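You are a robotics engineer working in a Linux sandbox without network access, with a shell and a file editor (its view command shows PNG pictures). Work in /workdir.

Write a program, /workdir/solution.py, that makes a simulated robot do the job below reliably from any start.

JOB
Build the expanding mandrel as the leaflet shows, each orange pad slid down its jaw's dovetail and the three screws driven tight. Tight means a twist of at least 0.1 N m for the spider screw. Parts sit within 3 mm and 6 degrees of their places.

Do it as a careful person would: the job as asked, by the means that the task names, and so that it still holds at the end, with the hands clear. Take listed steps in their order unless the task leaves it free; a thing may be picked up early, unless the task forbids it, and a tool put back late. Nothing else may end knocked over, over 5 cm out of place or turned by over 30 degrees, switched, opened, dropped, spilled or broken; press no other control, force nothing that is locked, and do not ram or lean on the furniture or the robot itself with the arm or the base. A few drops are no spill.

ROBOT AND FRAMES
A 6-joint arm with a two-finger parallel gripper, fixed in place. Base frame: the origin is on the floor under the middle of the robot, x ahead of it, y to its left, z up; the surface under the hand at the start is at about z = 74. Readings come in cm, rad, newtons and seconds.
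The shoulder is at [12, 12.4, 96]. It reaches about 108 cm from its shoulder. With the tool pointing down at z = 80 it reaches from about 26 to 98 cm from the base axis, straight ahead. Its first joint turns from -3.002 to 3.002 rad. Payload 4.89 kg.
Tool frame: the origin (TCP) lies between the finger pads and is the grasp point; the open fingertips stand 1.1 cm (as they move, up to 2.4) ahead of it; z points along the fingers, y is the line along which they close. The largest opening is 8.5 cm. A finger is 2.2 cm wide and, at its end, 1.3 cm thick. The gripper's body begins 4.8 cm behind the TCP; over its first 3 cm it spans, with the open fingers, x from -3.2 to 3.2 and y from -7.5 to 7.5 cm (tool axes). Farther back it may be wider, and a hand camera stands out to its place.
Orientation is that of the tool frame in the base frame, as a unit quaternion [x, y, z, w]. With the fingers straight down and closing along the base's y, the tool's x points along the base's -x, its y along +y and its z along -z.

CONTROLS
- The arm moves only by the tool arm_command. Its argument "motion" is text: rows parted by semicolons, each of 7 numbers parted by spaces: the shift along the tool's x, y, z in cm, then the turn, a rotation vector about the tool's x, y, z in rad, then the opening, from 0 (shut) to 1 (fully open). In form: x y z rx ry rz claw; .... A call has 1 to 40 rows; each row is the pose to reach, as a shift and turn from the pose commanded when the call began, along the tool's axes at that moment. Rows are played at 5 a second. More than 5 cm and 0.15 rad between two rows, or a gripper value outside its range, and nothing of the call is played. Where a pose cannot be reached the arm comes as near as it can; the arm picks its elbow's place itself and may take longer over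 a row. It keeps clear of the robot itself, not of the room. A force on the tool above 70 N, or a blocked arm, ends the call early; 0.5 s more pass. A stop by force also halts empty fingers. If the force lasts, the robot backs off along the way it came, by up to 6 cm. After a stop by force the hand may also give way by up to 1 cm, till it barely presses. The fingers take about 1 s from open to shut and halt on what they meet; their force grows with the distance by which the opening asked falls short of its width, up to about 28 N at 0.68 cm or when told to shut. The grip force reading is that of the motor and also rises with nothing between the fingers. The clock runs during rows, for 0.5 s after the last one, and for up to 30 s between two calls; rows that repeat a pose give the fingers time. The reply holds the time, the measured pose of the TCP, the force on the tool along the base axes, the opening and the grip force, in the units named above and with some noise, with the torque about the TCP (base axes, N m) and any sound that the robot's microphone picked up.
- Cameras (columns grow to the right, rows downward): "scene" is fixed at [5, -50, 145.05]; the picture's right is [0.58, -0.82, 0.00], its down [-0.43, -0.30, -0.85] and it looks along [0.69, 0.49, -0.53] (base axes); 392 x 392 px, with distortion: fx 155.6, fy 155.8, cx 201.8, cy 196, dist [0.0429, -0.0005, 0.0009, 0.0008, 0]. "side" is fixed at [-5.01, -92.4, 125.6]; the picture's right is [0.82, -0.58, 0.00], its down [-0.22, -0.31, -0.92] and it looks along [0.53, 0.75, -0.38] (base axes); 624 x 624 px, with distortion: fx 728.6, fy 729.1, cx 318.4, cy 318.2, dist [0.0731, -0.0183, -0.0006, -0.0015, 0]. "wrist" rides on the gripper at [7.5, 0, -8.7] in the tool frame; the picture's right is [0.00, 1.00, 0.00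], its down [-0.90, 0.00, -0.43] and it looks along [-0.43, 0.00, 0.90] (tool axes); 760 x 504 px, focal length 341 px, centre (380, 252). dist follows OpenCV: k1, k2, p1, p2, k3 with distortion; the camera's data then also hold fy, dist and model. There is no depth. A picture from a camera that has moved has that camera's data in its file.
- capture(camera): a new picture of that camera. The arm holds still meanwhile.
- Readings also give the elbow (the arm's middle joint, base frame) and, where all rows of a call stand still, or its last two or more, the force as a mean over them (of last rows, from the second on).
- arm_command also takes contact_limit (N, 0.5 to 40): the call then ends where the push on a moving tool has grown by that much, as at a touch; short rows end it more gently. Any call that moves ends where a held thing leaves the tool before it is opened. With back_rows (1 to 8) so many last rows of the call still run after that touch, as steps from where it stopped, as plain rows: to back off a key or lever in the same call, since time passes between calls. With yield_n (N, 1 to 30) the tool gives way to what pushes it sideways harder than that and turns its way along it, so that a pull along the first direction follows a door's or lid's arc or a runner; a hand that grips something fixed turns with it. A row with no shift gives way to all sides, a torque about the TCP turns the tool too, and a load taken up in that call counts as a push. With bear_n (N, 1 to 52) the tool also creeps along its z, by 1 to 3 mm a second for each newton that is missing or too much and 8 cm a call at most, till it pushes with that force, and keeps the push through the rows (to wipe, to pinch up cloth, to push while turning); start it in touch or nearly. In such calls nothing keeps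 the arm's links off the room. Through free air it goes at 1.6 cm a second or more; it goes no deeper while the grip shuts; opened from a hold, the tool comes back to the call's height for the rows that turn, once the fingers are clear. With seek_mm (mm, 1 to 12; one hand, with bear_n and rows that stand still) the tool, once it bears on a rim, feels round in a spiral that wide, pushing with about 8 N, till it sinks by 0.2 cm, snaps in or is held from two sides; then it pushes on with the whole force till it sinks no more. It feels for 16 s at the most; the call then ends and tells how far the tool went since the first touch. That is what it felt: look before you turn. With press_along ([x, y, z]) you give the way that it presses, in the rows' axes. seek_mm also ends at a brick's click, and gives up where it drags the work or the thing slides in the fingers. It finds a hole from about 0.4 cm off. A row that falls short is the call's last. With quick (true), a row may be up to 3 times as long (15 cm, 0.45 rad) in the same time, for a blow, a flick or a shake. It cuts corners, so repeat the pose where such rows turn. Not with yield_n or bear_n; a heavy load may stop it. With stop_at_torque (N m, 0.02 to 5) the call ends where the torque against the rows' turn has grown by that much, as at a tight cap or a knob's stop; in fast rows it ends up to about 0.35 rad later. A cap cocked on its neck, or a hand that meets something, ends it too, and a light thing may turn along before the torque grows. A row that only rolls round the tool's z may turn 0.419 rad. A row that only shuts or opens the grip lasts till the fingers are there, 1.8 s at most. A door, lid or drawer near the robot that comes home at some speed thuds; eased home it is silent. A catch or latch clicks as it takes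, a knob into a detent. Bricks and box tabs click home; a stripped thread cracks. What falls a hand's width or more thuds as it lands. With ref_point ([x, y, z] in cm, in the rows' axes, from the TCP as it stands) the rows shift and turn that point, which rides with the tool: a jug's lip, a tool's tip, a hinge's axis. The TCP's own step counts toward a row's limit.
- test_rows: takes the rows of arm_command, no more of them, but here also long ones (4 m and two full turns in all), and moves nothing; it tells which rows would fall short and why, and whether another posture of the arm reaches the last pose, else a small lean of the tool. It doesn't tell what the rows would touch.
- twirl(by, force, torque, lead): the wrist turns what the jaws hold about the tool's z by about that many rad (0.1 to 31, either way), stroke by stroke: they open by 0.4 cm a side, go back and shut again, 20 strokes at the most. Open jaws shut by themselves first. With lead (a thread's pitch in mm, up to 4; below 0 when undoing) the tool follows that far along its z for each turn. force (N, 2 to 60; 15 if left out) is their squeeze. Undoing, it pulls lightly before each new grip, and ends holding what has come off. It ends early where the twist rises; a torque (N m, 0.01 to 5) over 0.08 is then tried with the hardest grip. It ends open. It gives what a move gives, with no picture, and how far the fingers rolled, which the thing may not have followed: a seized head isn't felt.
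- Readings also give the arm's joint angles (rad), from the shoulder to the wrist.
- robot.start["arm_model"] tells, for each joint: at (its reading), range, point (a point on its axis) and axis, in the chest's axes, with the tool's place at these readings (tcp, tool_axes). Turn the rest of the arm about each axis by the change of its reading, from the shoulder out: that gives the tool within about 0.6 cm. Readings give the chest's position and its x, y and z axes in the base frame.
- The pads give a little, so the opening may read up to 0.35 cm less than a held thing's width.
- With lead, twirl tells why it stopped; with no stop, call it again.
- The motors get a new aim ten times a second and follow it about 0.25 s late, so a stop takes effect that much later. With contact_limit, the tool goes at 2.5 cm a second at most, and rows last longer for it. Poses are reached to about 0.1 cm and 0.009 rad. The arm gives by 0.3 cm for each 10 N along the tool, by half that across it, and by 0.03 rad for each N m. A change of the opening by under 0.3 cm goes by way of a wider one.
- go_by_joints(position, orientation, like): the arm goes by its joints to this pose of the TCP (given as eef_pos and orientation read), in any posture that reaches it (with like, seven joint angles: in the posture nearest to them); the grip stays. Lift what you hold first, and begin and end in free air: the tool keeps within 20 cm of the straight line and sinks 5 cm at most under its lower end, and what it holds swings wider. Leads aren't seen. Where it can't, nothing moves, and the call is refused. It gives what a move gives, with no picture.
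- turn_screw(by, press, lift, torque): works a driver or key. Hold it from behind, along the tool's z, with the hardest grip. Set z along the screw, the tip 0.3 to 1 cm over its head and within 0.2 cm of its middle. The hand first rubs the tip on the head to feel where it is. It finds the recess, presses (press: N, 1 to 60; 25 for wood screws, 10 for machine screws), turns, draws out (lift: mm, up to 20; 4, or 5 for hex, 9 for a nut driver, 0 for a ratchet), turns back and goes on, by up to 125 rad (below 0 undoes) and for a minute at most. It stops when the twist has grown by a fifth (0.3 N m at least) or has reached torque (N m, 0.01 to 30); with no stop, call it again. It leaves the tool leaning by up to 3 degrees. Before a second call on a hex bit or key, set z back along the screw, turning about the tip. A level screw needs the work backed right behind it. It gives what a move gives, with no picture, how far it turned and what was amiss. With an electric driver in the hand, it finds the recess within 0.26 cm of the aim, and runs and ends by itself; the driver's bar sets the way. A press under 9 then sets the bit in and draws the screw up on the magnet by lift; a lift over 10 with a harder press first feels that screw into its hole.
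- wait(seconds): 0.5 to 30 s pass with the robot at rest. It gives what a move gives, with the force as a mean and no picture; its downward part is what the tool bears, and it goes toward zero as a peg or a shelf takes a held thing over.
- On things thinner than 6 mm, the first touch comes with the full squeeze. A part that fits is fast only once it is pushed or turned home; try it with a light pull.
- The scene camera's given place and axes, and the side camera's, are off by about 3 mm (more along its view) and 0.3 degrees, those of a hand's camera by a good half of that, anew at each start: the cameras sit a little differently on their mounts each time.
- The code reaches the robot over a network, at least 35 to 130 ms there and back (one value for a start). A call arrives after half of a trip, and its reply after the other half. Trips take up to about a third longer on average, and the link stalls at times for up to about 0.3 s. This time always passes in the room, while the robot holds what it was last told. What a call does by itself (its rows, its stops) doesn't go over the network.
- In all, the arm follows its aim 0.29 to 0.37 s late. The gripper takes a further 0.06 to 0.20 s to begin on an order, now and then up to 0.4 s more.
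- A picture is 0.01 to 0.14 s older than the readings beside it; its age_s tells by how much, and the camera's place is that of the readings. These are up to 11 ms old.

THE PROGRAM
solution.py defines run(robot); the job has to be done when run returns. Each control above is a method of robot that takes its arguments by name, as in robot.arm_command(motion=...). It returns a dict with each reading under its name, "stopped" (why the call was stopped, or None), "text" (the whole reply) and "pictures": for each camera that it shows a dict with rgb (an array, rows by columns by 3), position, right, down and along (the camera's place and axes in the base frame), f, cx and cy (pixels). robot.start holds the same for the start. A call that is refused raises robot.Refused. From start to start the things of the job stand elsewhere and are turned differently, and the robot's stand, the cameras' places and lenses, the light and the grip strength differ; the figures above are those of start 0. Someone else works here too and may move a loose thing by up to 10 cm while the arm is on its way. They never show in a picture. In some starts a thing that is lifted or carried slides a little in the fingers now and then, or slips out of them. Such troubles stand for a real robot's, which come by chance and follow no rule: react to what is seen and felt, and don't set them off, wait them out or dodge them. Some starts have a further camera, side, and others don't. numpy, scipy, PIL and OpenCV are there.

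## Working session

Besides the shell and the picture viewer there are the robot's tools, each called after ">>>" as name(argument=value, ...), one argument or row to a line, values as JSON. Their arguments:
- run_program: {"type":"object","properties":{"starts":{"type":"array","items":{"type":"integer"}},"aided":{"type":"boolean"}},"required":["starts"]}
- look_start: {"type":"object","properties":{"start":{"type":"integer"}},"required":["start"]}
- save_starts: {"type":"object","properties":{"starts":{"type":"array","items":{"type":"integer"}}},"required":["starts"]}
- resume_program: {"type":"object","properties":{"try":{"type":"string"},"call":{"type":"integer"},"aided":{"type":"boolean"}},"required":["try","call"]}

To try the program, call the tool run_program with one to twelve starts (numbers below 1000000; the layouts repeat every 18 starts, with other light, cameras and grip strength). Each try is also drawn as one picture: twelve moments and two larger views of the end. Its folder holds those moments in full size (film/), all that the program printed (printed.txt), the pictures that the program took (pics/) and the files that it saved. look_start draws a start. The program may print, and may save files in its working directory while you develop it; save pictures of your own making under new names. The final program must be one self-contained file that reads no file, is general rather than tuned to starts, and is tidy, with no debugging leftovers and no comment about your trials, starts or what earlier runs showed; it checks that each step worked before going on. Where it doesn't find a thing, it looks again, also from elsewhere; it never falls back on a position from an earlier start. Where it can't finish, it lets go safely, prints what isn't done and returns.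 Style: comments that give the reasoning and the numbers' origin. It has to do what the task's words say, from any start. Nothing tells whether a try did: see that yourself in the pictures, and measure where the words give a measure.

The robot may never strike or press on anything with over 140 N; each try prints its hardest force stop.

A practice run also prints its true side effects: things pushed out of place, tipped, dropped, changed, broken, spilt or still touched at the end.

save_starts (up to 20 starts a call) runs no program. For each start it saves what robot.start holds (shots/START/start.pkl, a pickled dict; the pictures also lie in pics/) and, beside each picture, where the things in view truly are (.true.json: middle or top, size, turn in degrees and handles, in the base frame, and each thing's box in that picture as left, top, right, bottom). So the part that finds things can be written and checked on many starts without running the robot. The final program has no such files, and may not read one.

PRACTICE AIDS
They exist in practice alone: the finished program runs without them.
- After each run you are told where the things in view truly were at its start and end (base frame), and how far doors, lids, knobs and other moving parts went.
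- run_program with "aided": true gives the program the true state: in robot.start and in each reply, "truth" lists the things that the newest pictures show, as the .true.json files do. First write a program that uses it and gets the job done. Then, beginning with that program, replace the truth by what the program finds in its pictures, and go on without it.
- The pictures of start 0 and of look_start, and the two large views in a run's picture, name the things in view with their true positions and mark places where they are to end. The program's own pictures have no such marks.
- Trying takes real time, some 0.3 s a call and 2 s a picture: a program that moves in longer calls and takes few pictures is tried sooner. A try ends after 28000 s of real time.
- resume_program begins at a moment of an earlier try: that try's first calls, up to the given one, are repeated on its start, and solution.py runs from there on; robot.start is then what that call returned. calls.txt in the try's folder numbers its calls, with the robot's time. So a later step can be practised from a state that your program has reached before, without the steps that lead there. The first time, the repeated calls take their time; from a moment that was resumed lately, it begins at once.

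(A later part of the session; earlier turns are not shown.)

```bash
cd /workdir && tail -12 src/10_shapes.py && sed -n 1,45p src/20_vision.py && cat src/25_fallen.py src/30_world.py
```

```text
def hidden(things, eye, points):
    """Which of the points lie behind one of the things, as seen from the eye."""
    rays, behind = points - eye, np.zeros(len(points), bool)
    directions = unit(rays)
    for thing in things:
        toward = thing.middle - eye
        near = toward @ toward - (directions @ toward) ** 2 < thing.shape.radius ** 2
        if near.any():
            behind[near] |= thing.cast(eye, rays[near])[0] < 0.996
    return behind


# ---------------------------------------------------------------------------------------------
# Pictures, and models matched to them
# ---------------------------------------------------------------------------------------------

ON_TABLE = np.eye(6)[:, [0, 1, 5]]  # of shift and turn, what is open to a thing that lies flat


def camera_pose(picture):
    axes = np.column_stack([picture['right'], picture['down'], picture['along']])
    return pose(picture['position'], Rotation.from_matrix(axes).as_matrix())


class Camera:
    """A camera's lens at a pose. `free` marks the pixels that the hand doesn't hide."""

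    def __init__(self, picture, frame, free=None):
        self.f, self.centre = picture['f'], np.array([picture['cx'], picture['cy']])
        self.size = np.array(picture['rgb'].shape[1::-1])
        self.free = np.pad(np.ones(self.size[::-1] - 2, bool), 1) if free is None else free
        self.position, self.axes = frame[:3, 3], frame[:3, :3]

    def project(self, points):
        local = (points - self.position) @ self.axes
        return self.centre + self.f * local[..., :2] / np.maximum(local[..., 2:], 0.5)

    def rays(self, pixels):
        flat = (np.asarray(pixels, float) - self.centre) / self.f
        return np.concatenate([flat, np.ones_like(flat[..., :1])], -1) @ self.axes.T

    def on_plane(self, pixels, z):
        rays = self.rays(pixels)
        return self.position + rays * (z - self.position[2]) / np.minimum(rays[..., 2:], -0.05)

    def shows(self, points):
        """Which points fall on free pixels; those at the border are not free."""
        pixels = np.clip(self.project(points), 0, self.size - 1).astype(int)
        return self.free[pixels[..., 1], pixels[..., 0]]

    def scale(self, points):
        """Pixels to the cm at these points."""
        return self.f / np.maximum(np.linalg.norm(points - self.position, axis=-1), 1.0)

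    def pixel_grid(self, step=1):
        return np.dstack(np.meshgrid(*[np.arange(step / 2, n, step) for n in self.size]))

# ---------------------------------------------------------------------------------------------
# A part that has fallen onto the base. Steel on steel has no colour to go by, and it may lie at
# any slant, so it is found by what has changed since earlier pictures from the same places.
# ---------------------------------------------------------------------------------------------

def changes(before, after):
    """Between two pictures from one place: up to 1 where they differ, and 0 where the hand is.

    Elsewhere it is only -0.5, since steel on steel may look much as before.
    """
    source = before.project(after.on_plane(after.pixel_grid(), TABLE + RIM))
    old, new = np.log(before.sample(before.rgb, source) + 12), np.log(after.rgb + 12)
    known = after.free & (before.sample(before.free, source) > 0.99)
    old += np.median((new - old)[known], axis=0)  # the exposure may have changed
    # Edges may have moved by a pixel, and grain stays under 10 %. What is darker may be a shadow.
    darker = (cv2.erode(old, np.ones((3, 3))) - new).max(2)
    brighter = (new - cv2.dilate(old, np.ones((3, 3)))).max(2)
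    worth = np.where(brighter > 0.1, 1, np.clip(darker, 0, 1))
    return np.float32(np.where(opened(worth > 0.1, 4), worth, -0.5) * known)


def in_sight(view, things, points, slack=0.0):
    """Which of very many points the view shows, and no thing hides by more than `slack`."""
    rays = view.rays(view.pixel_grid(2))
    depth = np.min([thing.cast(view.position, rays.reshape(-1, 3))[0] for thing in things], axis=0)
    depth = view.sample(np.minimum(depth, 1e3).reshape(rays.shape[:2]), view.project(points) / 2,
                        cv2.INTER_NEAREST)
    return view.shows(points) & ((points - view.position) @ view.axes[:, 2] < depth + slack)


class Hull:
    """The space over the base in small cells, each with the sum of all views' evidence for it."""

    def __init__(self, kind, evidence, base, others):
        self.kind, self.shape = kind, SHAPES[kind]
        self.cell = np.clip(self.shape.radius / 10, 0.2, 0.4)
        self.corner = base.pose[:3, 3] + (-14, -14, PLATE - self.cell)
        cells = np.indices(np.int32(np.array([28, 28, 11]) / self.cell))
        grid = self.corner + self.cell * np.moveaxis(cells, 0, -1)
        self.worth = sum(view.sample(image, view.project(grid)) * in_sight(view, others, grid)
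                         for view, image in evidence)
        over_plate = np.linalg.norm((grid - base.middle)[..., :2], axis=3) < PLATE_RADIUS + 0.5
        smooth = gaussian_filter(self.worth, 0.25 * self.shape.radius / self.cell) * over_plate
        self.peak = grid.reshape(-1, 3)[smooth.argmax()]
        self.is_empty = smooth.max() < 0.2  # a fifth of what one view can give
        self.worth[..., 0] = -1000  # nothing sinks into the plate

    def guesses(self):
        """Distinct poses that fill the best cells and lie low, by a climb from 600 random ones."""
        shape, random = self.shape, np.random.default_rng(0)
        inner = random.uniform(shape.corners.min(0), shape.corners.max(0), (3000, 3))
        inner = inner[shape.clearance(inner) < 0][:120] - shape.middle

        def scores(middles, turns):
            cells = (inner @ turns.as_matrix().swapaxes(1, 2) + middles[:, None] - self.corner)
            cells = np.clip(cells / self.cell + 0.5, 0, np.subtract(self.worth.shape, 1))
            filled = self.worth[tuple(cells.astype(int).T)].mean(0) / self.worth.max()
            return filled - 0.2 * np.maximum((middles[:, 2] - self.peak[2]) / shape.radius, -1)

        turns = Rotation.from_matrix([turn(random.uniform(-np.pi, np.pi) * UP) @ rest[:3, :3]
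                                      for rest in shape.rests * (600 // len(shape.rests))])
        middles = self.peak + random.normal(0, 0.25 * shape.radius, (600, 3))
        for step in np.geomspace(0.25, 0.03, 100):
            shift, twist = random.normal(0, step, (2, 600, 3))
            new = middles + shape.radius * shift, Rotation.from_rotvec(twist / 4) * turns
            better = scores(*new) > scores(middles, turns)
            middles[better], turns[better] = new[0][better], new[1][better]
        best, found = scores(middles, turns), []
        axes = slice(0 if shape.spin else 2, 3)  # those that tell two poses apart
        for k in np.argsort(-best)[:1 + (best > 0.6 * best.max()).sum()]:
            frame = pose(middles[k], turns[k].as_matrix()) @ pose(-shape.middle)
            if all(abs(frame - thing.pose)[:3, axes].max() > 0.4 for thing in found):
                found.append(Thing(self.kind, frame))
        return found[:30]


def best_guess(views, guesses, others):
    """Fit each guess freely to the views, and return the best if its edges are borne out."""
    radius = guesses[0].shape.radius
    support = np.array([[fit(views, thing, share * radius, others, np.eye(6))
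                         for share in (0.2, 0.15, 0.1)][-1] for thing in guesses])
    grid = plane_grid(guesses[support.argmax()].middle, 1.2 * radius, 64)
    known = [in_sight(view, others, grid, 0.5 * radius) for view in views]
    uneven = [sum(unevenness(view, thing, grid, area) * area.sum()
                  for view, area in zip(views, known) if area.any()) for thing in guesses]
    best = np.argmax(support - 2 * np.log(np.add(uneven, 1e-6)))
    return guesses[best] if support[best] > 0.45 else None


# ---------------------------------------------------------------------------------------------
# What is known of the bench
# ---------------------------------------------------------------------------------------------

PARTS = {'spring': 1, 'jaw': 6, 'pad': 6, 'cone': 1, 'spider': 1, 'screw': 3}  # in leaflet order

# For a patch of colour: the kinds that it may be, by the radius in cm of a circle that fits in.
SUSPECTS = (('grey', 'cone', 2.6, 7), ('grey', 'jaw', 0.8, 4), ('grey', 'strip', 1.1, 2.6),
            ('grey', 'screw', 0.25, 1), ('orange', 'pad', 0.5, 4), ('blue', 'spider', 0.9, 3),
            ('green', 'spring', 0.6, 2.5), ('yellow', 'driver', 1.2, 4))

CELLS = plane_grid(np.array([0, 0, TABLE]), 130, 261)  # a map of the bench in cells of 1 cm


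def on_map(values, points):
    """The values of a map of the bench under these points."""
    return View.sample(values, points[..., :2] - CELLS[0, 0, :2] + 0.5)


def find_bench(picture):
    """The bench's warmth and middle: it is the warmest plain area of 500 cm2 within reach."""
    camera, cells = Camera(picture, camera_pose(picture)), CELLS[::3, ::3]
    cells = cells[camera.shows(cells) & (abs(np.hypot(cells[..., 0], cells[..., 1]) - 70) < 35)]
    light, warm, green = (View.sample(image, camera.project(cells))
                          for image in log_colours(picture['rgb']))
    cells, warm = (values[(light > 3.7) & (abs(green) < 0.1)] for values in (cells, warm))
    if not len(warm):
        raise Failure('the bench is not to be seen')
    area = 9 * (abs(warm - warm[:, None]) < 0.04).sum(1)
    warmest = warm[area >= min(500, area.max())].max()
    tint = warm[np.argmax(area * (abs(warm - warmest) < 0.1))]
    return tint, np.median(cells[abs(warm - tint) < 0.05], axis=0)


def largest_patch(mask):
    count, labels, stats, _ = cv2.connectedComponentsWithStats(np.uint8(mask))
    return labels == 1 + stats[1:, cv2.CC_STAT_AREA].argmax() if count > 1 else mask


def opened(mask, size):
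    """The mask without whatever is narrower than `size`."""
    return cv2.morphologyEx(np.uint8(mask), cv2.MORPH_OPEN, np.ones((size, size))) > 0


def turn_driver(views, driver, ways):
    """Of that many turns about its length, take the one that has the bar's red end right."""
    def redness(frame):
        end = apply(frame, box(-2.9, -2.2, -0.3, 0.3, 10, 10.8))
        return sum(view.sample(view.classes['orange'], view.project(end)).sum() for view in views)

    driver.pose = max(spins(driver.pose, ways), key=redness)


class World:
    """The bench top, the fixed things on it, the parts that are fitted and those still loose."""

    def __init__(self):
        self.fixed, self.fitted, self.loose = {}, [], []
        self.bare = np.zeros(CELLS.shape[:2], bool)  # cells that were seen to be bench top
        self.inset = np.zeros(CELLS.shape[:2], np.float32)  # a cell's distance from the edge
        self.sight = np.zeros(CELLS.shape[:2])  # the best px to the cm at which a cell was seen

    def things(self, but=()):
        return [t for t in (*self.fixed.values(), *self.fitted, *self.loose) if t not in but]

    def missing(self):
        known = [thing.kind for thing in self.things()]
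        return [kind for kind, count in {**PARTS, 'driver': 1}.items() if known.count(kind) < count]

    def add(self, thing):
        if thing.kind == 'driver' and not thing.rest:
            self.fixed['driver'] = thing
        else:
            self.loose.append(thing)

    def remove(self, thing):
        if thing in self.loose:
            self.loose.remove(thing)
        else:
            del self.fixed[thing.kind]

    def doubt(self, point, radius):
        """Count the bench round a point as not yet seen."""
        self.sight[np.linalg.norm(CELLS[..., :2] - point[:2], axis=2) < radius] = 0

    def room_left(self):
        """Each cell's distance from the nearest thing."""
        free = np.ones(self.bare.shape, np.uint8)
        for thing in self.things():
            for corners in thing.shape.solids:
                cells = np.round(apply(thing.pose, corners)[:, :2] - CELLS[0, 0, :2])
                cv2.fillConvexPoly(free, cv2.convexHull(np.int32(cells)), 0)
        return cv2.distanceTransform(free, cv2.DIST_L2, 3)

    def map_bench(self, view):
        self.bare |= view.sample(view.classes['table'], view.project(CELLS)) > 0.9
        cells = np.argwhere(largest_patch(opened(self.bare, 3)))[:, ::-1]
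        top = np.zeros(self.bare.shape, np.uint8)
        if len(cells):
            cv2.fillConvexPoly(top, cv2.convexHull(np.int32(cells)), 1)
        self.inset = cv2.distanceTransform(top, cv2.DIST_L2, 3)

    def evidence(self, view, colour, but=()):
        """For each pixel: 1 where it has that colour, -1 on bare bench, and -0.01 on anything else;
        but 0 off the bench and where a known thing may account for that colour."""
        on_bench = on_map(self.inset, view.on_plane(view.pixel_grid(4), TABLE)) > 1
        on_bench = cv2.resize(np.uint8(on_bench), view.free.shape[::-1]) > 0
        # Any thing may glint grey; the leaflet and the driver have many colours.
        alike = [thing for thing in self.things(but) if colour in ('grey', thing.shape.colour)
                 or thing.kind in ('leaflet', 'driver')]
        values = np.select([view.classes[colour], view.classes['table']], [1, -1], -0.01)
        return np.float32(values * (view.free & on_bench & ~view.cover(alike, 0.25)))

    def match(self, view, kind, near, span, evidence, but=()):
        """A thing of that kind near a point and its merit, if the view bears one out."""
        thing, support = search(view, kind, near, span, evidence, self.things(but))
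        if thing is None:
            return None, 0.0
        if kind == 'driver':
            turn_driver([view], thing, 4)
        share, against, masked, spill = agreement(view, thing, evidence)
        thing.sight = view.scale(thing.middle) * share * min(1.0, support + 0.3)
        merit = support + share - 2 * spill  # 1.15 or more for parts, under 1 for slivers of edges
        sound = merit > 1.05 and min(share, support) > 0.3 and against < 0.25 * (1 - masked)
        return (thing, merit - against) if sound else (None, 0.0)

    def find_fixed(self, views, kind, least_radius):
        """The best match of a large thing in any of the views."""
        found = [(None, 0.0)]
        for view in views:
            evidence = self.evidence(view, SHAPES[kind].colour)
            found += [self.match(view, kind, middle, radius, evidence)
                      for middle, radius in self.patches(view, evidence > 0, 2)
                      if radius > least_radius]
        return max(found, key=lambda match: match[1])[0]

    @staticmethod
    def patches(view, mask, limit):
        """Middle and radius of the largest circles that fit into the mask, one after another.

        The caller may clear more of the mask between two of them.
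        """
        for _ in range(limit):
            depth = cv2.distanceTransform(
                cv2.morphologyEx(np.uint8(mask), cv2.MORPH_CLOSE, np.ones((3, 3))), cv2.DIST_L2, 3)
            _, px, _, pixel = cv2.minMaxLoc(depth)
            if px < 2.5:
                return
            middle = view.on_plane(np.add(pixel, 0.5), TABLE + 1.5)
            mask &= cv2.circle(np.ones(mask.shape, np.uint8), pixel, int(1.5 * px) + 1, 0, -1) > 0
            yield middle, px / view.scale(middle)

    def add_base(self, views):
        """Find the base's round plate; how it is turned is left for closer views."""
        plate = self.find_fixed(views, 'plate', 6)
        if plate is not None:
            self.fixed['base'] = Thing('base', plate.pose)
        return plate is not None

    def turn_base(self, views):
        """Turn the base till its posts match, and then by thirds till its dark blue lugs do."""
        base = self.fixed['base']

        def edges_met(frame):
            miss, weight, *_ = all_equations(views, base.at(frame), 3.0, ())
            return weight[abs(miss) < 2].sum()

        def lug_warmth(frame):
            lugs = [apply(end, box(-0.7, 0.7, 11, 12.3, 0.5, 0.5)) for end in spins(frame, 2)]
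            return max(np.median([view.sample(view.warm, view.project(lug)).mean()
                                  for view in views if view.shows(lug).all()] or [0]) for lug in lugs)

        base.pose = min(spins(max(spins(base.pose, 150)[:50], key=edges_met), 3), key=lug_warmth)

    def add_holder(self, views):
        """Find the block; the driver stands in it with its bit 0.5 cm over the bench."""
        holder = self.find_fixed(views, 'holder', 1.5)
        if holder is not None:
            self.fixed.update(holder=holder, driver=Thing('driver', shifted(holder.pose, 0.5 * UP)))
        return holder is not None

    def add_leaflet(self, views):
        """The leaflet covers the one large stretch that no view shows bare; a side is its foot."""
        covered = ~self.bare & (self.inset > 1) & (self.room_left() > 2)
        cells = np.float32(CELLS[largest_patch(opened(covered, 4))][:, :2])
        if len(cells) < 120:
            return False
        corners = cv2.approxPolyDP(cv2.convexHull(cells), 2.5, True)[:, 0].astype(float)
        found = [(0.0, None)]
        for a, b in zip(corners, np.roll(corners, 1, 0)):
            along, length = unit(b - a), np.linalg.norm(b - a)
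            back = along[::-1] * (-1, 1)
            back *= np.sign(back @ (corners.mean(0) - a))
            # Other things may hide one end of the foot, or lengthen it; the foot faces the robot.
            for foot in (a + 21 * along, b - 21 * along) * bool(length > 20 and back @ a > 0):
                leaflet = Thing('leaflet', level(*foot, TABLE, np.arctan2(back[1], back[0])))
                support = [fit(views, leaflet, reach, self.things()) for reach in (3.0, 1.5)][-1]
                found.append((support, leaflet))
        support, leaflet = max(found, key=lambda match: match[0])
        if support > 0.35:
            self.fixed.update(leaflet=leaflet, wall=Thing('wall', leaflet.pose))
        return support > 0.35

    def see(self, view):
        """Bring the list of loose things up to date with a picture."""
        for thing in list(self.loose):
            self._review(view, thing)
        for colour in dict.fromkeys(suspect[0] for suspect in SUSPECTS):
            self._discover(view, colour)
        self.map_bench(view)
        # A cell counts as seen if a small part on it would stand out against the bare bench.
        covered = view.sample(view.cover(self.things(), 0.4), view.project(CELLS + 1.5 * UP))
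        cells = (self.inset > 0) & view.shows(CELLS) & (covered == 0)
        self.sight[cells] = np.maximum(self.sight[cells], view.scale(CELLS[cells]))

    def _review(self, view, thing):
        """Forget a thing that has gone; measure it again if this view is clearly better."""
        if not view.shows(thing.middle):
            return
        evidence = self.evidence(view, thing.shape.colour, [thing])
        share, against, _, _ = agreement(view, thing, evidence)
        sight = view.scale(thing.middle) * share
        if against > 0.35 and view.scale(thing.middle) > 0.4 * thing.sight:
            self.loose.remove(thing)
        elif sight > 1.35 * thing.sight:
            better = self.match(view, thing.kind, thing.middle, 1.0, evidence, [thing])[0]
            if better is not None and better.sight > thing.sight:
                thing.pose, thing.sight = better.pose, better.sight

    def _discover(self, view, colour):
        evidence = self.evidence(view, colour)
        mask = evidence > 0
        for middle, radius in self.patches(view, mask, 12):
            found = [self.match(view, kind, middle, 0.5 + 0.6 * SHAPES[kind].radius, evidence)
                     for shade, kind, low, high in SUSPECTS
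                     if shade == colour and low < radius < high and view.scale(middle) > 6]
            thing = max(found, key=lambda match: match[1], default=(None,))[0]
            if thing is not None and self._admit(thing):
                evidence = self.evidence(view, colour)
                mask &= evidence > 0

    def _admit(self, thing):
        """Two things can't share a place: the larger or the better seen one is believed."""
        points = apply(thing.pose, thing.shape.skeleton)
        rivals = [other for other in self.things()
                  if other.shape.clearance(apply(inverse(other.pose), points)).min() < -0.4
                  or thing.shape.clearance(apply(inverse(thing.pose), [other.middle]))[0] < 0]
        if any(other not in self.loose
               or other.sight * other.shape.radius > thing.sight * thing.shape.radius
               for other in rivals):
            return False
        self.loose = [other for other in self.loose if other not in rivals] + [thing]
        return True
```

```bash
cd /workdir && cat src/40_arm.py src/50_plan.py
```

```text
# ---------------------------------------------------------------------------------------------
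# The arm
# ---------------------------------------------------------------------------------------------

# Link lengths, as robot.start['arm_model'] gives them.
UPPER_ARM, FOREARM, SIDESTEP, WRIST_LINK, TOOL_LENGTH = 42.5, 39.22, 13.33, 10.0, 24.2
TOUCH = 3.0  # a push that is well over the sensor's noise and doesn't shift a part in the fingers


class Stopped(Exception):
    """A move through free air has ended early."""


class Arm:
    """Kinematics and moves. Rows count from the commanded pose, so that is kept as `aim`."""

    def __init__(self, robot):
        self.robot, model = robot, robot.start['arm_model']
        self.shoulder = np.add(robot.start['chest position'], model['point'][0])
        self.limits = np.delete(model['range'], 2, axis=0) + (0.06, -0.06)  # entry 2 is no joint
        self._read(robot.start)
        self.aim, self.opening = self.tool, FULLY_OPEN

    def _read(self, reply):
        self.reply, self.gap = reply, reply['finger_gap']
        self.tool = pose(reply['eef_pos'], Rotation.from_quat(reply['orientation']).as_matrix())

    def posture(self, tool):
        """The six joint angles for a pose and points along the links; None if out of reach."""
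        x, z = tool[:3, 0], tool[:3, 2]
        wrist = tool[:3, 3] - TOOL_LENGTH * z - self.shoulder
        swing = np.arctan2(wrist[1], wrist[0]) - np.arcsin(min(1, SIDESTEP / np.hypot(*wrist[:2])))
        out, side = turn(swing * UP).T[:2]
        link = unit(np.cross(z, side))
        end = wrist - WRIST_LINK * link - SIDESTEP * side
        span = np.linalg.norm(end)
        # Folded tighter or swung farther it meets itself; near full stretch or a straight wrist it is unsteady.
        if not 17 < span < UPPER_ARM + FOREARM - 0.3 or abs(z @ side) > 0.97 or abs(swing) > 2.3 \
                or min(wrist @ out, (wrist + TOOL_LENGTH * z) @ out) < 24:
            return None
        bend = np.arccos((span ** 2 - UPPER_ARM ** 2 - FOREARM ** 2) / (2 * UPPER_ARM * FOREARM))
        lean = np.arctan2(end @ out, end[2]) - np.arcsin(FOREARM * np.sin(bend) / span)
        angles = np.array([swing, lean, bend, lean + bend + np.arctan2(link[2], link @ out),
                           np.arccos(z @ side), np.arctan2(np.cross(x, link) @ z, -link @ x)])
        if ((angles < self.limits[:, 0]) | (angles > self.limits[:, 1])).any():
            return None
        elbow = UPPER_ARM * (np.sin(lean) * out + np.cos(lean) * UP)
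        joints = np.array([elbow, end, end + SIDESTEP * side, wrist, wrist + 6 * z])
        share = np.linspace(0, 1, 8)[:, None, None]
        return angles, (joints[:-1] + share * np.diff(joints, axis=0)).reshape(-1, 3) + self.shoulder

    def stance(self, tool):
        """Bearing and radius about the first joint, height, yaw and pitch of a pose."""
        x, y = tool[:2, 3] - self.shoulder[:2]
        return np.array([np.arctan2(y, x), np.hypot(x, y), tool[2, 3], *tool_angles(tool)])

    def tool_at(self, bearing, radius, height, yaw, pitch):
        x, y = self.shoulder[:2] + radius * np.array([np.cos(bearing), np.sin(bearing)])
        return pose((x, y, height), tool_axes(yaw, pitch))

    def sweep(self, start, goal, step):
        """Poses from one to the other, the way round that the last joint's range allows."""
        a, b = self.stance(start), self.stance(goal)
        rolls = [wrap(s[0] + np.pi - s[3] - np.arcsin(SIDESTEP / s[1])) for s in (a, b)]
        change = b - a
        change[3] += 2 * np.pi * np.round((change[0] - rolls[1] + rolls[0] - change[3]) / (2 * np.pi))
        length = np.linalg.norm(change[:3] * (max(a[1], b[1]), 1, 1))
        count = int(max(length / step, np.hypot(*change[3:]) * 31 / step)) + 1  # 4.3 cm: 0.14 rad
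        return [self.tool_at(*(a + change * k / count)) for k in range(1, count)] + [goal]

    def _rows(self, poses):
        steps = [inverse(self.aim) @ frame for frame in poses]
        return '; '.join(' '.join(f'{value:.6f}' for value in (
            *step[:3, 3], *turn_vector(step[:3, :3]), self.opening / FULLY_OPEN)) for step in steps)

    def play(self, poses, **options):
        """One call through these poses. True if it ran to its end."""
        start = self.aim
        self._read(self.robot.arm_command(motion=self._rows(poses), **options))
        stopped = self.reply['stopped'] or ''
        if "row's line" in stopped:  # at a touch, the aim stays on the line that it was following
            way = unit(poses[-1][:3, 3] - start[:3, 3])
            self.aim = shifted(start, way * (way @ (self.tool[:3, 3] - start[:3, 3])))
        elif stopped or 'out of reach' in self.reply['text']:
            self.aim = self.tool
        else:
            self.aim = poses[-1]
            return True
        return False

    def travel(self, corners):
        """Through free air, with a rest of 0.4 s at each corner, or the arm's lag would cut it."""
        poses = [frame for start, corner in zip([self.aim] + corners, corners)
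                 for frame in self.sweep(start, corner, 4.3) + [corner] * 2][:-1]
        while poses:
            # A call has up to 40 rows, and its turns must stay short of half a turn.
            count = next((k for k, frame in enumerate(poses[:40])
                          if angle_between(self.aim, frame) > 2.8), 40)
            if not self.play(poses[:count]):
                raise Stopped(self.reply['stopped'] or 'out of reach')
            del poses[:count]

    def slide(self, goal, step, force=None):
        """A short straight move, ended by a push of `force`. True if it got there."""
        while True:
            way = goal[:3, 3] - self.aim[:3, 3]
            count = int(np.linalg.norm(way) / step) + 1
            poses = [shifted(goal, way * (k / count - 1)) for k in range(1, min(count, 39) + 1)]
            if not self.play(poses + poses[-1:], **({'contact_limit': force} if force else {})):
                return False
            if count <= 39:
                return True

    def rise(self, height):
        return self.slide(shifted(self.aim, max(height, 0) * UP), 0.8)

    def come_down(self, goal, tolerance=0.05, point=(0, 0, 0)):
        """Straight down onto a pose from above it. False if something is touched on the way.

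        Friction leaves the arm up to 0.3 cm off after a long move but under 0.1 cm after a short
        one, so the error of a point that rides with the tool is steered out in short steps.
        """
        def is_true():
            return np.linalg.norm((apply(self.tool, point) - apply(goal, point))[:2]) < tolerance

        top = self.aim[2, 3] - goal[2, 3]
        heights = [h for h in (top - 0.4, top - 0.8) if h > 0.7] + [0.4] * int(top > 0.5)
        for index, height in enumerate(heights + [0, 0.2, 0, 0.2, 0]):
            if index and height and is_true():
                continue
            if index:
                error = turn_vector(self.tool[:3, :3] @ self.aim[:3, :3].T)
                axes = turn(0.5 * error) @ self.aim[:3, :3]
                spot = 0.3 * apply(self.aim, point) + 0.7 * apply(self.tool, point)
                self.aim = pose(spot - axes @ point, axes)
            drop = self.aim[2, 3] - goal[2, 3] - height
            if not self.slide(shifted(goal, height * UP), 0.35 if drop > 1 else 0.15, TOUCH):
                return False
            if height == 0 and is_true():
                break
        return True

    def grip(self, opening):
        """Set the fingers, and return the gap at which they come to rest."""
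        self.opening = float(np.clip(opening, 0, FULLY_OPEN))
        self.play([self.aim] * 4)
        return self.gap

    def drive(self, tip, force, torque):
        """Push down along a vertical through `tip` for 7 s. True if the twist has ended it.

        The stop is armed against the rows' turn, so they creep clockwise by 1 mrad each.
        """
        down = -self.aim[2, :3]
        rows = '; '.join(' '.join(f'{value:.6f}' for value in (0, 0, 0, *(0.001 * k * down), 0))
                         for k in range(1, 37))
        self._read(self.robot.arm_command(
            motion=rows, bear_n=force, stop_at_torque=torque, press_along=down.tolist(),
            ref_point=apply(inverse(self.tool), tip).tolist()))
        self.aim = self.tool
        return bool(self.reply['stopped'])


# ---------------------------------------------------------------------------------------------
# Planning paths and grasps
# ---------------------------------------------------------------------------------------------

# A way to pinch a thing, in its own frame. The fingers close along `axis` (None: any line across
# its z) on `spot`, which lies `bite` behind their tips; no tip may go lower than `floor` over
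# what the thing stands on. Only an `exact` pinch leaves it known well enough to be fitted.
Pinch = namedtuple('Pinch', 'axis width spot bite floor exact')
PINCHES = {
    'spring': [Pinch(None, 2.4, (0, 0, 1.2), 0.4, 0.15, True),
               Pinch(UP, 1.8, (0, 0, 0.9), 0.3, 0.15, False)],
    # A jaw's exact pinch is shallow, or the gripper's outer links would land on the posts.
    'jaw': [Pinch(EY, 2.4, (-0.15, 0, 3.55), 0.6, 0.15, True),
            Pinch(EY, 2.4, (-0.2, 0, 2.4), 0.9, 0.15, False),
            Pinch(EX, 4.1, (0, 0, 2.6), 0.5, 0.15, False),
            Pinch(UP, 4.2, (-0.2, 0, 2.1), 0.5, 0.15, False)],
    'pad': [Pinch(EY, 4.2, (-0.1, 0, 2.4), 0.8, 0.15, True),
            Pinch(EX, 2.0, (0, 0, 2.1), 0.8, 0.15, False),
            Pinch(UP, 3.4, (0.2, 0, 1.7), 0.5, 0.15, False)],
    'cone': [Pinch(None, 3.55, (0, 0, 3.2), 0.7, 2.45, True)],
    'spider': [Pinch(None, 3.5, (0, 0, 1.35), 0.6, EYE + 0.15, True)],
    'screw': [Pinch(None, 1.08, (0, 0, 1.6), 0.35, 0.08, True)],
    'driver': [Pinch(EY, 4.15, (0, 0, 18.5), 1.4, 0.5, True),  # on its black patches
               Pinch(EX, 4.45, (0, 0, 18.5), 1.4, 0.5, True)],
}

AMPLE = 0.45  # room round the hand that covers all errors of pictures, models and arm
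PITCHES = np.r_[-12:-5:1.5, -4:5, 6:13:1.5] / 10

# `held` is the thing in the tool's frame once the fingers have shut.
Grasp = namedtuple('Grasp', 'cost tool opening width held')
Plan = namedtuple('Plan', 'thing grasp places')


def grasps(thing, exact, facing, lean):
    """All ways to take hold of a thing, the plainest first: pitched by `lean`, square on, wide open."""
    found, axes, stand = [], thing.pose[:3, :3], apply(thing.pose, thing.shape.corners)[:, 2].min()
    for pinch in PINCHES[thing.kind]:
        # Fingers that close a little askew swing the thing square, which widens the choice.
        skews = np.arange(-2, 3) * 0.25
        if pinch.axis is None and abs(axes[2, 2]) > 0.9:
            lines, skews = unit(np.cross(circle(1, 0, sides=24), axes[:, 2])), [0.0]
        else:
            line = unit(np.cross(UP, axes[:, 2])) if pinch.axis is None else axes @ pinch.axis
            lines = [line, -line] if abs(line[2]) < 0.35 and (pinch.exact or not exact) else []
        spot, reach = apply(thing.pose, pinch.spot), tip_depth(pinch.width) - pinch.bite
        for line, skew, pitch in product(lines, [0.0] if exact else skews, PITCHES):
            yaw = np.arctan2(line[0], -line[1])
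            frame = tool_axes(yaw + skew, pitch)
            swing = turn(skew * UP) @ turn(np.cross(line, unit(line * (1, 1, 0))))
            squared = pose(spot, swing) @ shifted(thing.pose, -spot)
            for aside in (0.0, -0.5, 0.5, -0.78, 0.78):
                tool = pose(spot - frame @ (aside, 0, reach), frame)
                lowest = apply(tool, (np.sign(-frame[2, 0]) * 1.1, 0, reach + pinch.bite))[2]
                tool = shifted(tool, max(0.0, stand + pinch.floor - lowest) * UP)
                x, _, z = apply(inverse(tool), spot)
                if abs(x) < 0.85 and z < reach + pinch.bite - 0.2:  # the spot is still on the pads
                    cost = (2 * abs(abs(pitch) - lean) + 4 * abs(skew) + 2.2 * aside ** 2
                            + 0.5 * (pinch.axis is EX) + 0.05 * abs(wrap(yaw - facing)))
                    held = thing.at(inverse(tool) @ squared)
                    found += [Grasp(cost + extra, tool, pinch.width + slack + 4 * abs(skew),
                                    pinch.width, held) for slack, extra in ((1.3, 0), (0.6, 0.7))]
    return sorted(found, key=lambda grasp: grasp.cost)


def over_floor(tool, hand, floor):
    """The hand's room over a floor; the fingertips are meant to come down to it, so they get more."""
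    return (apply(tool, hand.corners)[:, 2] + 0.5 * (hand.corners[:, 2] > 0.4)).min() - floor


class Room:
    """Tells how much room the hand, what it holds and the arm have among things and a floor."""

    def __init__(self, arm, things, floor=TABLE):
        self.arm, self.things, self.floor = arm, things, floor
        self.points = [apply(thing.pose, thing.shape.skeleton) for thing in things]
        self.low = np.array([points.min(0) for points in self.points]).reshape(-1, 3)
        self.high = np.array([points.max(0) for points in self.points]).reshape(-1, 3)

    def _near(self, points, reach):
        """Pairs of a thing's number and those of the points that come within reach of its box."""
        close = ((points.min(0) < self.high + reach) & (points.max(0) > self.low - reach)).all(1)
        for k in np.flatnonzero(close):
            near = ((points < self.high[k] + reach) & (points > self.low[k] - reach)).all(1)
            yield k, points[near]

    def _depth(self, k, points):
        thing = self.things[k]
        return thing.shape.clearance(apply(inverse(thing.pose), points)).min(initial=np.inf)

    def clearance(self, tool, opening, held=None, enough=1.5):
        """The least gap, up to `enough`; below zero if something is hit or out of reach."""
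        posture = self.arm.posture(tool)
        if posture is None:
            return -1.0
        links, girth = posture[1], 6.0  # the joints' housings have a radius of up to 5.5 cm
        least = min(enough, links[:, 2].min() - TABLE - girth,
                    *[self._depth(k, near) - girth for k, near in self._near(links, girth + enough)])
        hand = hand_shape(round(min(opening, FULLY_OPEN), 1))
        least = min(least, over_floor(tool, hand, self.floor))
        for frame, shape in [(tool, hand)] + ([(tool @ held.pose, held.shape)] if held else []):
            points = apply(frame, shape.skeleton)
            if shape is not hand:
                least = min(least, points[:, 2].min() - self.floor)
            for k, near in self._near(points, enough):
                if least < 0:
                    break
                local = apply(inverse(frame), self.points[k])
                local = local[((local > shape.corners.min(0) - least)
                               & (local < shape.corners.max(0) + least)).all(1)]
                least = min(least, self._depth(k, near), shape.clearance(local).min(initial=np.inf))
        return least

    def way_down(self, tool, opening, least):
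        """The hand's clearance on the last 6 cm straight down to a pose, given up under `least`."""
        room = 1.0
        for height in np.arange(0, 6.1, 1.0):
            room = min(room, self.clearance(shifted(tool, height * UP), opening, None, room))
            if room < least:
                break
        return room

    def hover(self, tool, opening, held=None):
        """The lowest pose straight over this one that has ample room, or else the roomiest."""
        best, most = tool, -1.0
        for height in np.arange(1.5, 20, 0.75):
            above = shifted(tool, height * UP)
            room = self.clearance(above, opening, held)
            if room > most + 0.1:
                best, most = above, room
            if most > 1.3 or self.arm.posture(above) is None:
                break
        return best

    def _is_free(self, corners, opening, held, margin):
        for start, goal in zip(corners, corners[1:]):
            poses = self.arm.sweep(start, goal, 1.5)
            postures = [self.arm.posture(frame) for frame in poses]
            if any(posture is None for posture in postures) or abs(
                    np.diff([posture[0] for posture in postures], axis=0)).max(initial=0) > 0.35:
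                return False
            if any(self.clearance(frame, opening, held, margin) < margin for frame in poses):
                return False
        return True

    def _raised(self, tool, height, inward, upright):
        """The pose at a travel height, drawn in toward the robot as far as the reach demands."""
        bearing, radius, z, yaw, pitch = self.arm.stance(tool)
        for closer in np.arange(inward, 50, 2.0):
            raised = self.arm.tool_at(bearing, max(radius - closer, 38), max(z, height), yaw,
                                      0 if upright else pitch)
            if self.arm.posture(raised) is not None:
                return raised
        return tool

    def _over(self, start, goal, is_free):
        """Up, across and down, as low as may be so that a slip does little harm."""
        for inward, height in product((0, 15), np.arange(TABLE + 6, TABLE + 46, 3.0)):
            corners = [start, self._raised(start, height, 0, False)]
            if inward:
                corners += [self._raised(frame, height, inward, True) for frame in (start, goal)]
            corners += [self._raised(goal, height, 0, False), goal]
            if is_free(corners):
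                return corners
        return None

    def _way_out(self, tool, is_free):
        """Out of a tight spot toward the robot, by a best-first search in small steps."""
        origin, steps = self.arm.stance(tool), np.array([0.04, 3, 3, 0.3, 0.15])
        queue, tried = [(0.0, 0, (0,) * 5, [tool])], set()
        while queue and len(tried) < 600:
            _, _, node, corners = heapq.heappop(queue)
            if node not in tried and (tried.add(node) or is_free(corners[-2:])):
                if origin[1] + steps[1] * node[1] < 58:  # nearer than driver and leaflet
                    return corners
                for k, move in enumerate(np.vstack([np.eye(5, dtype=int), -np.eye(5, dtype=int)])):
                    new = node + move
                    heapq.heappush(queue, (new[1] + 0.3 * abs(new).sum(), 10 * len(tried) + k, tuple(new),
                                           corners + [self.arm.tool_at(*(origin + steps * new))]))
        return None

    def route(self, start, goal, opening, held=None):
        """The corners of a free path; None if there is none."""
        def is_free(path):
            return self._is_free(path, opening, held, margin)

        ends = min(self.clearance(frame, opening, held) for frame in (start, goal))
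        margin = np.clip(ends - 0.2, 0.1, 1.2)
        corners = self._over(start, goal, is_free)
        if corners is None:
            margin = min(margin, 0.6)
            back = self._way_out(goal, is_free)
            out = back and self._way_out(start, is_free)
            across = out and self._over(out[-1], back[-1], is_free)
            if not across:
                return None
            corners, rest = [start], out + across + back[::-1]
            while rest:  # cut out the corners that aren't needed
                k = next((k for k in range(min(len(rest) - 1, 8), 0, -1)
                          if is_free([corners[-1], rest[k]])), 0)
                corners, rest = corners + [rest[k]], rest[k + 1:]
        return [b for a, b in zip(corners, corners[1:]) if abs(a - b).max() > 0.02] or [goal]


def plan_move(arm, things, thing, choices, exact, least=0.03):
    """The plainest grasp with which a thing can be taken to one place out of each choice.

    A place is a pose of the thing. The first plan with 0.45 cm of room round the fingers is
    taken; failing that, the roomiest with 0.12 cm, which is what pictures and arm are good to.
    """
    others = Room(arm, [other for other in things if other is not thing])
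    itself, best, most = Room(arm, [thing]), None, 0.12
    # To tip a thing over, the hand leans half of the way at either end; a screw is too flat for that.
    tips = thing.kind != 'screw' and any(abs(p[2, 2] - thing.pose[2, 2]) > 0.5 for p in choices[0][:1])
    for grasp in grasps(thing, exact, tool_angles(arm.aim)[0], 0.75 * tips):
        if most > AMPLE or best and grasp.cost > best.grasp.cost + 1.5:
            break
        room = others.way_down(grasp.tool, grasp.opening, most)
        if room > most and itself.way_down(grasp.tool, grasp.opening, 0.1) >= 0.1:
            places = [best_place(others, grasp, places, least) for places in choices]
            if all(place is not None for place in places):
                best, most = Plan(thing, grasp, places), room + 0.05
    return best


def best_place(room, grasp, places, least):
    """Of the places with room for the hand, that with least tilt, stretch, roll and way."""
    options, roll = [], room.arm.posture(grasp.tool)[0][5]
    tools = [place @ inverse(grasp.held.pose) for place in places]
    # The places differ only by level shifts and turns, so one tells the hand's tilt and height.
    if not tools or abs(tools[0][2, 1]) > 0.02 or tools[0][2, 2] > 0.05 or over_floor(
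            tools[0], hand_shape(round(release_gap(grasp), 1)), TABLE) < least:
        return None
    for place, tool in zip(places, tools):
        posture = room.arm.posture(tool)
        if posture is not None:
            bend, new_roll = posture[0][[2, 5]]
            options.append((6 * tool[2, 2] - 3 * min(bend, 0.6) + abs(new_roll - roll) / 3
                            + distance(tool, grasp.tool) / 15 + 5 * max(abs(new_roll) - 2.7, 0), place, tool))
    options.sort(key=lambda option: option[0])
    return next((place for _, place, tool in options[:12]
                 if room.way_down(tool, release_gap(grasp), least) >= least), None)


def release_gap(grasp):
    """Enough to let go; the fingers then still pass between a jaw and the posts."""
    return grasp.width + 0.45
```

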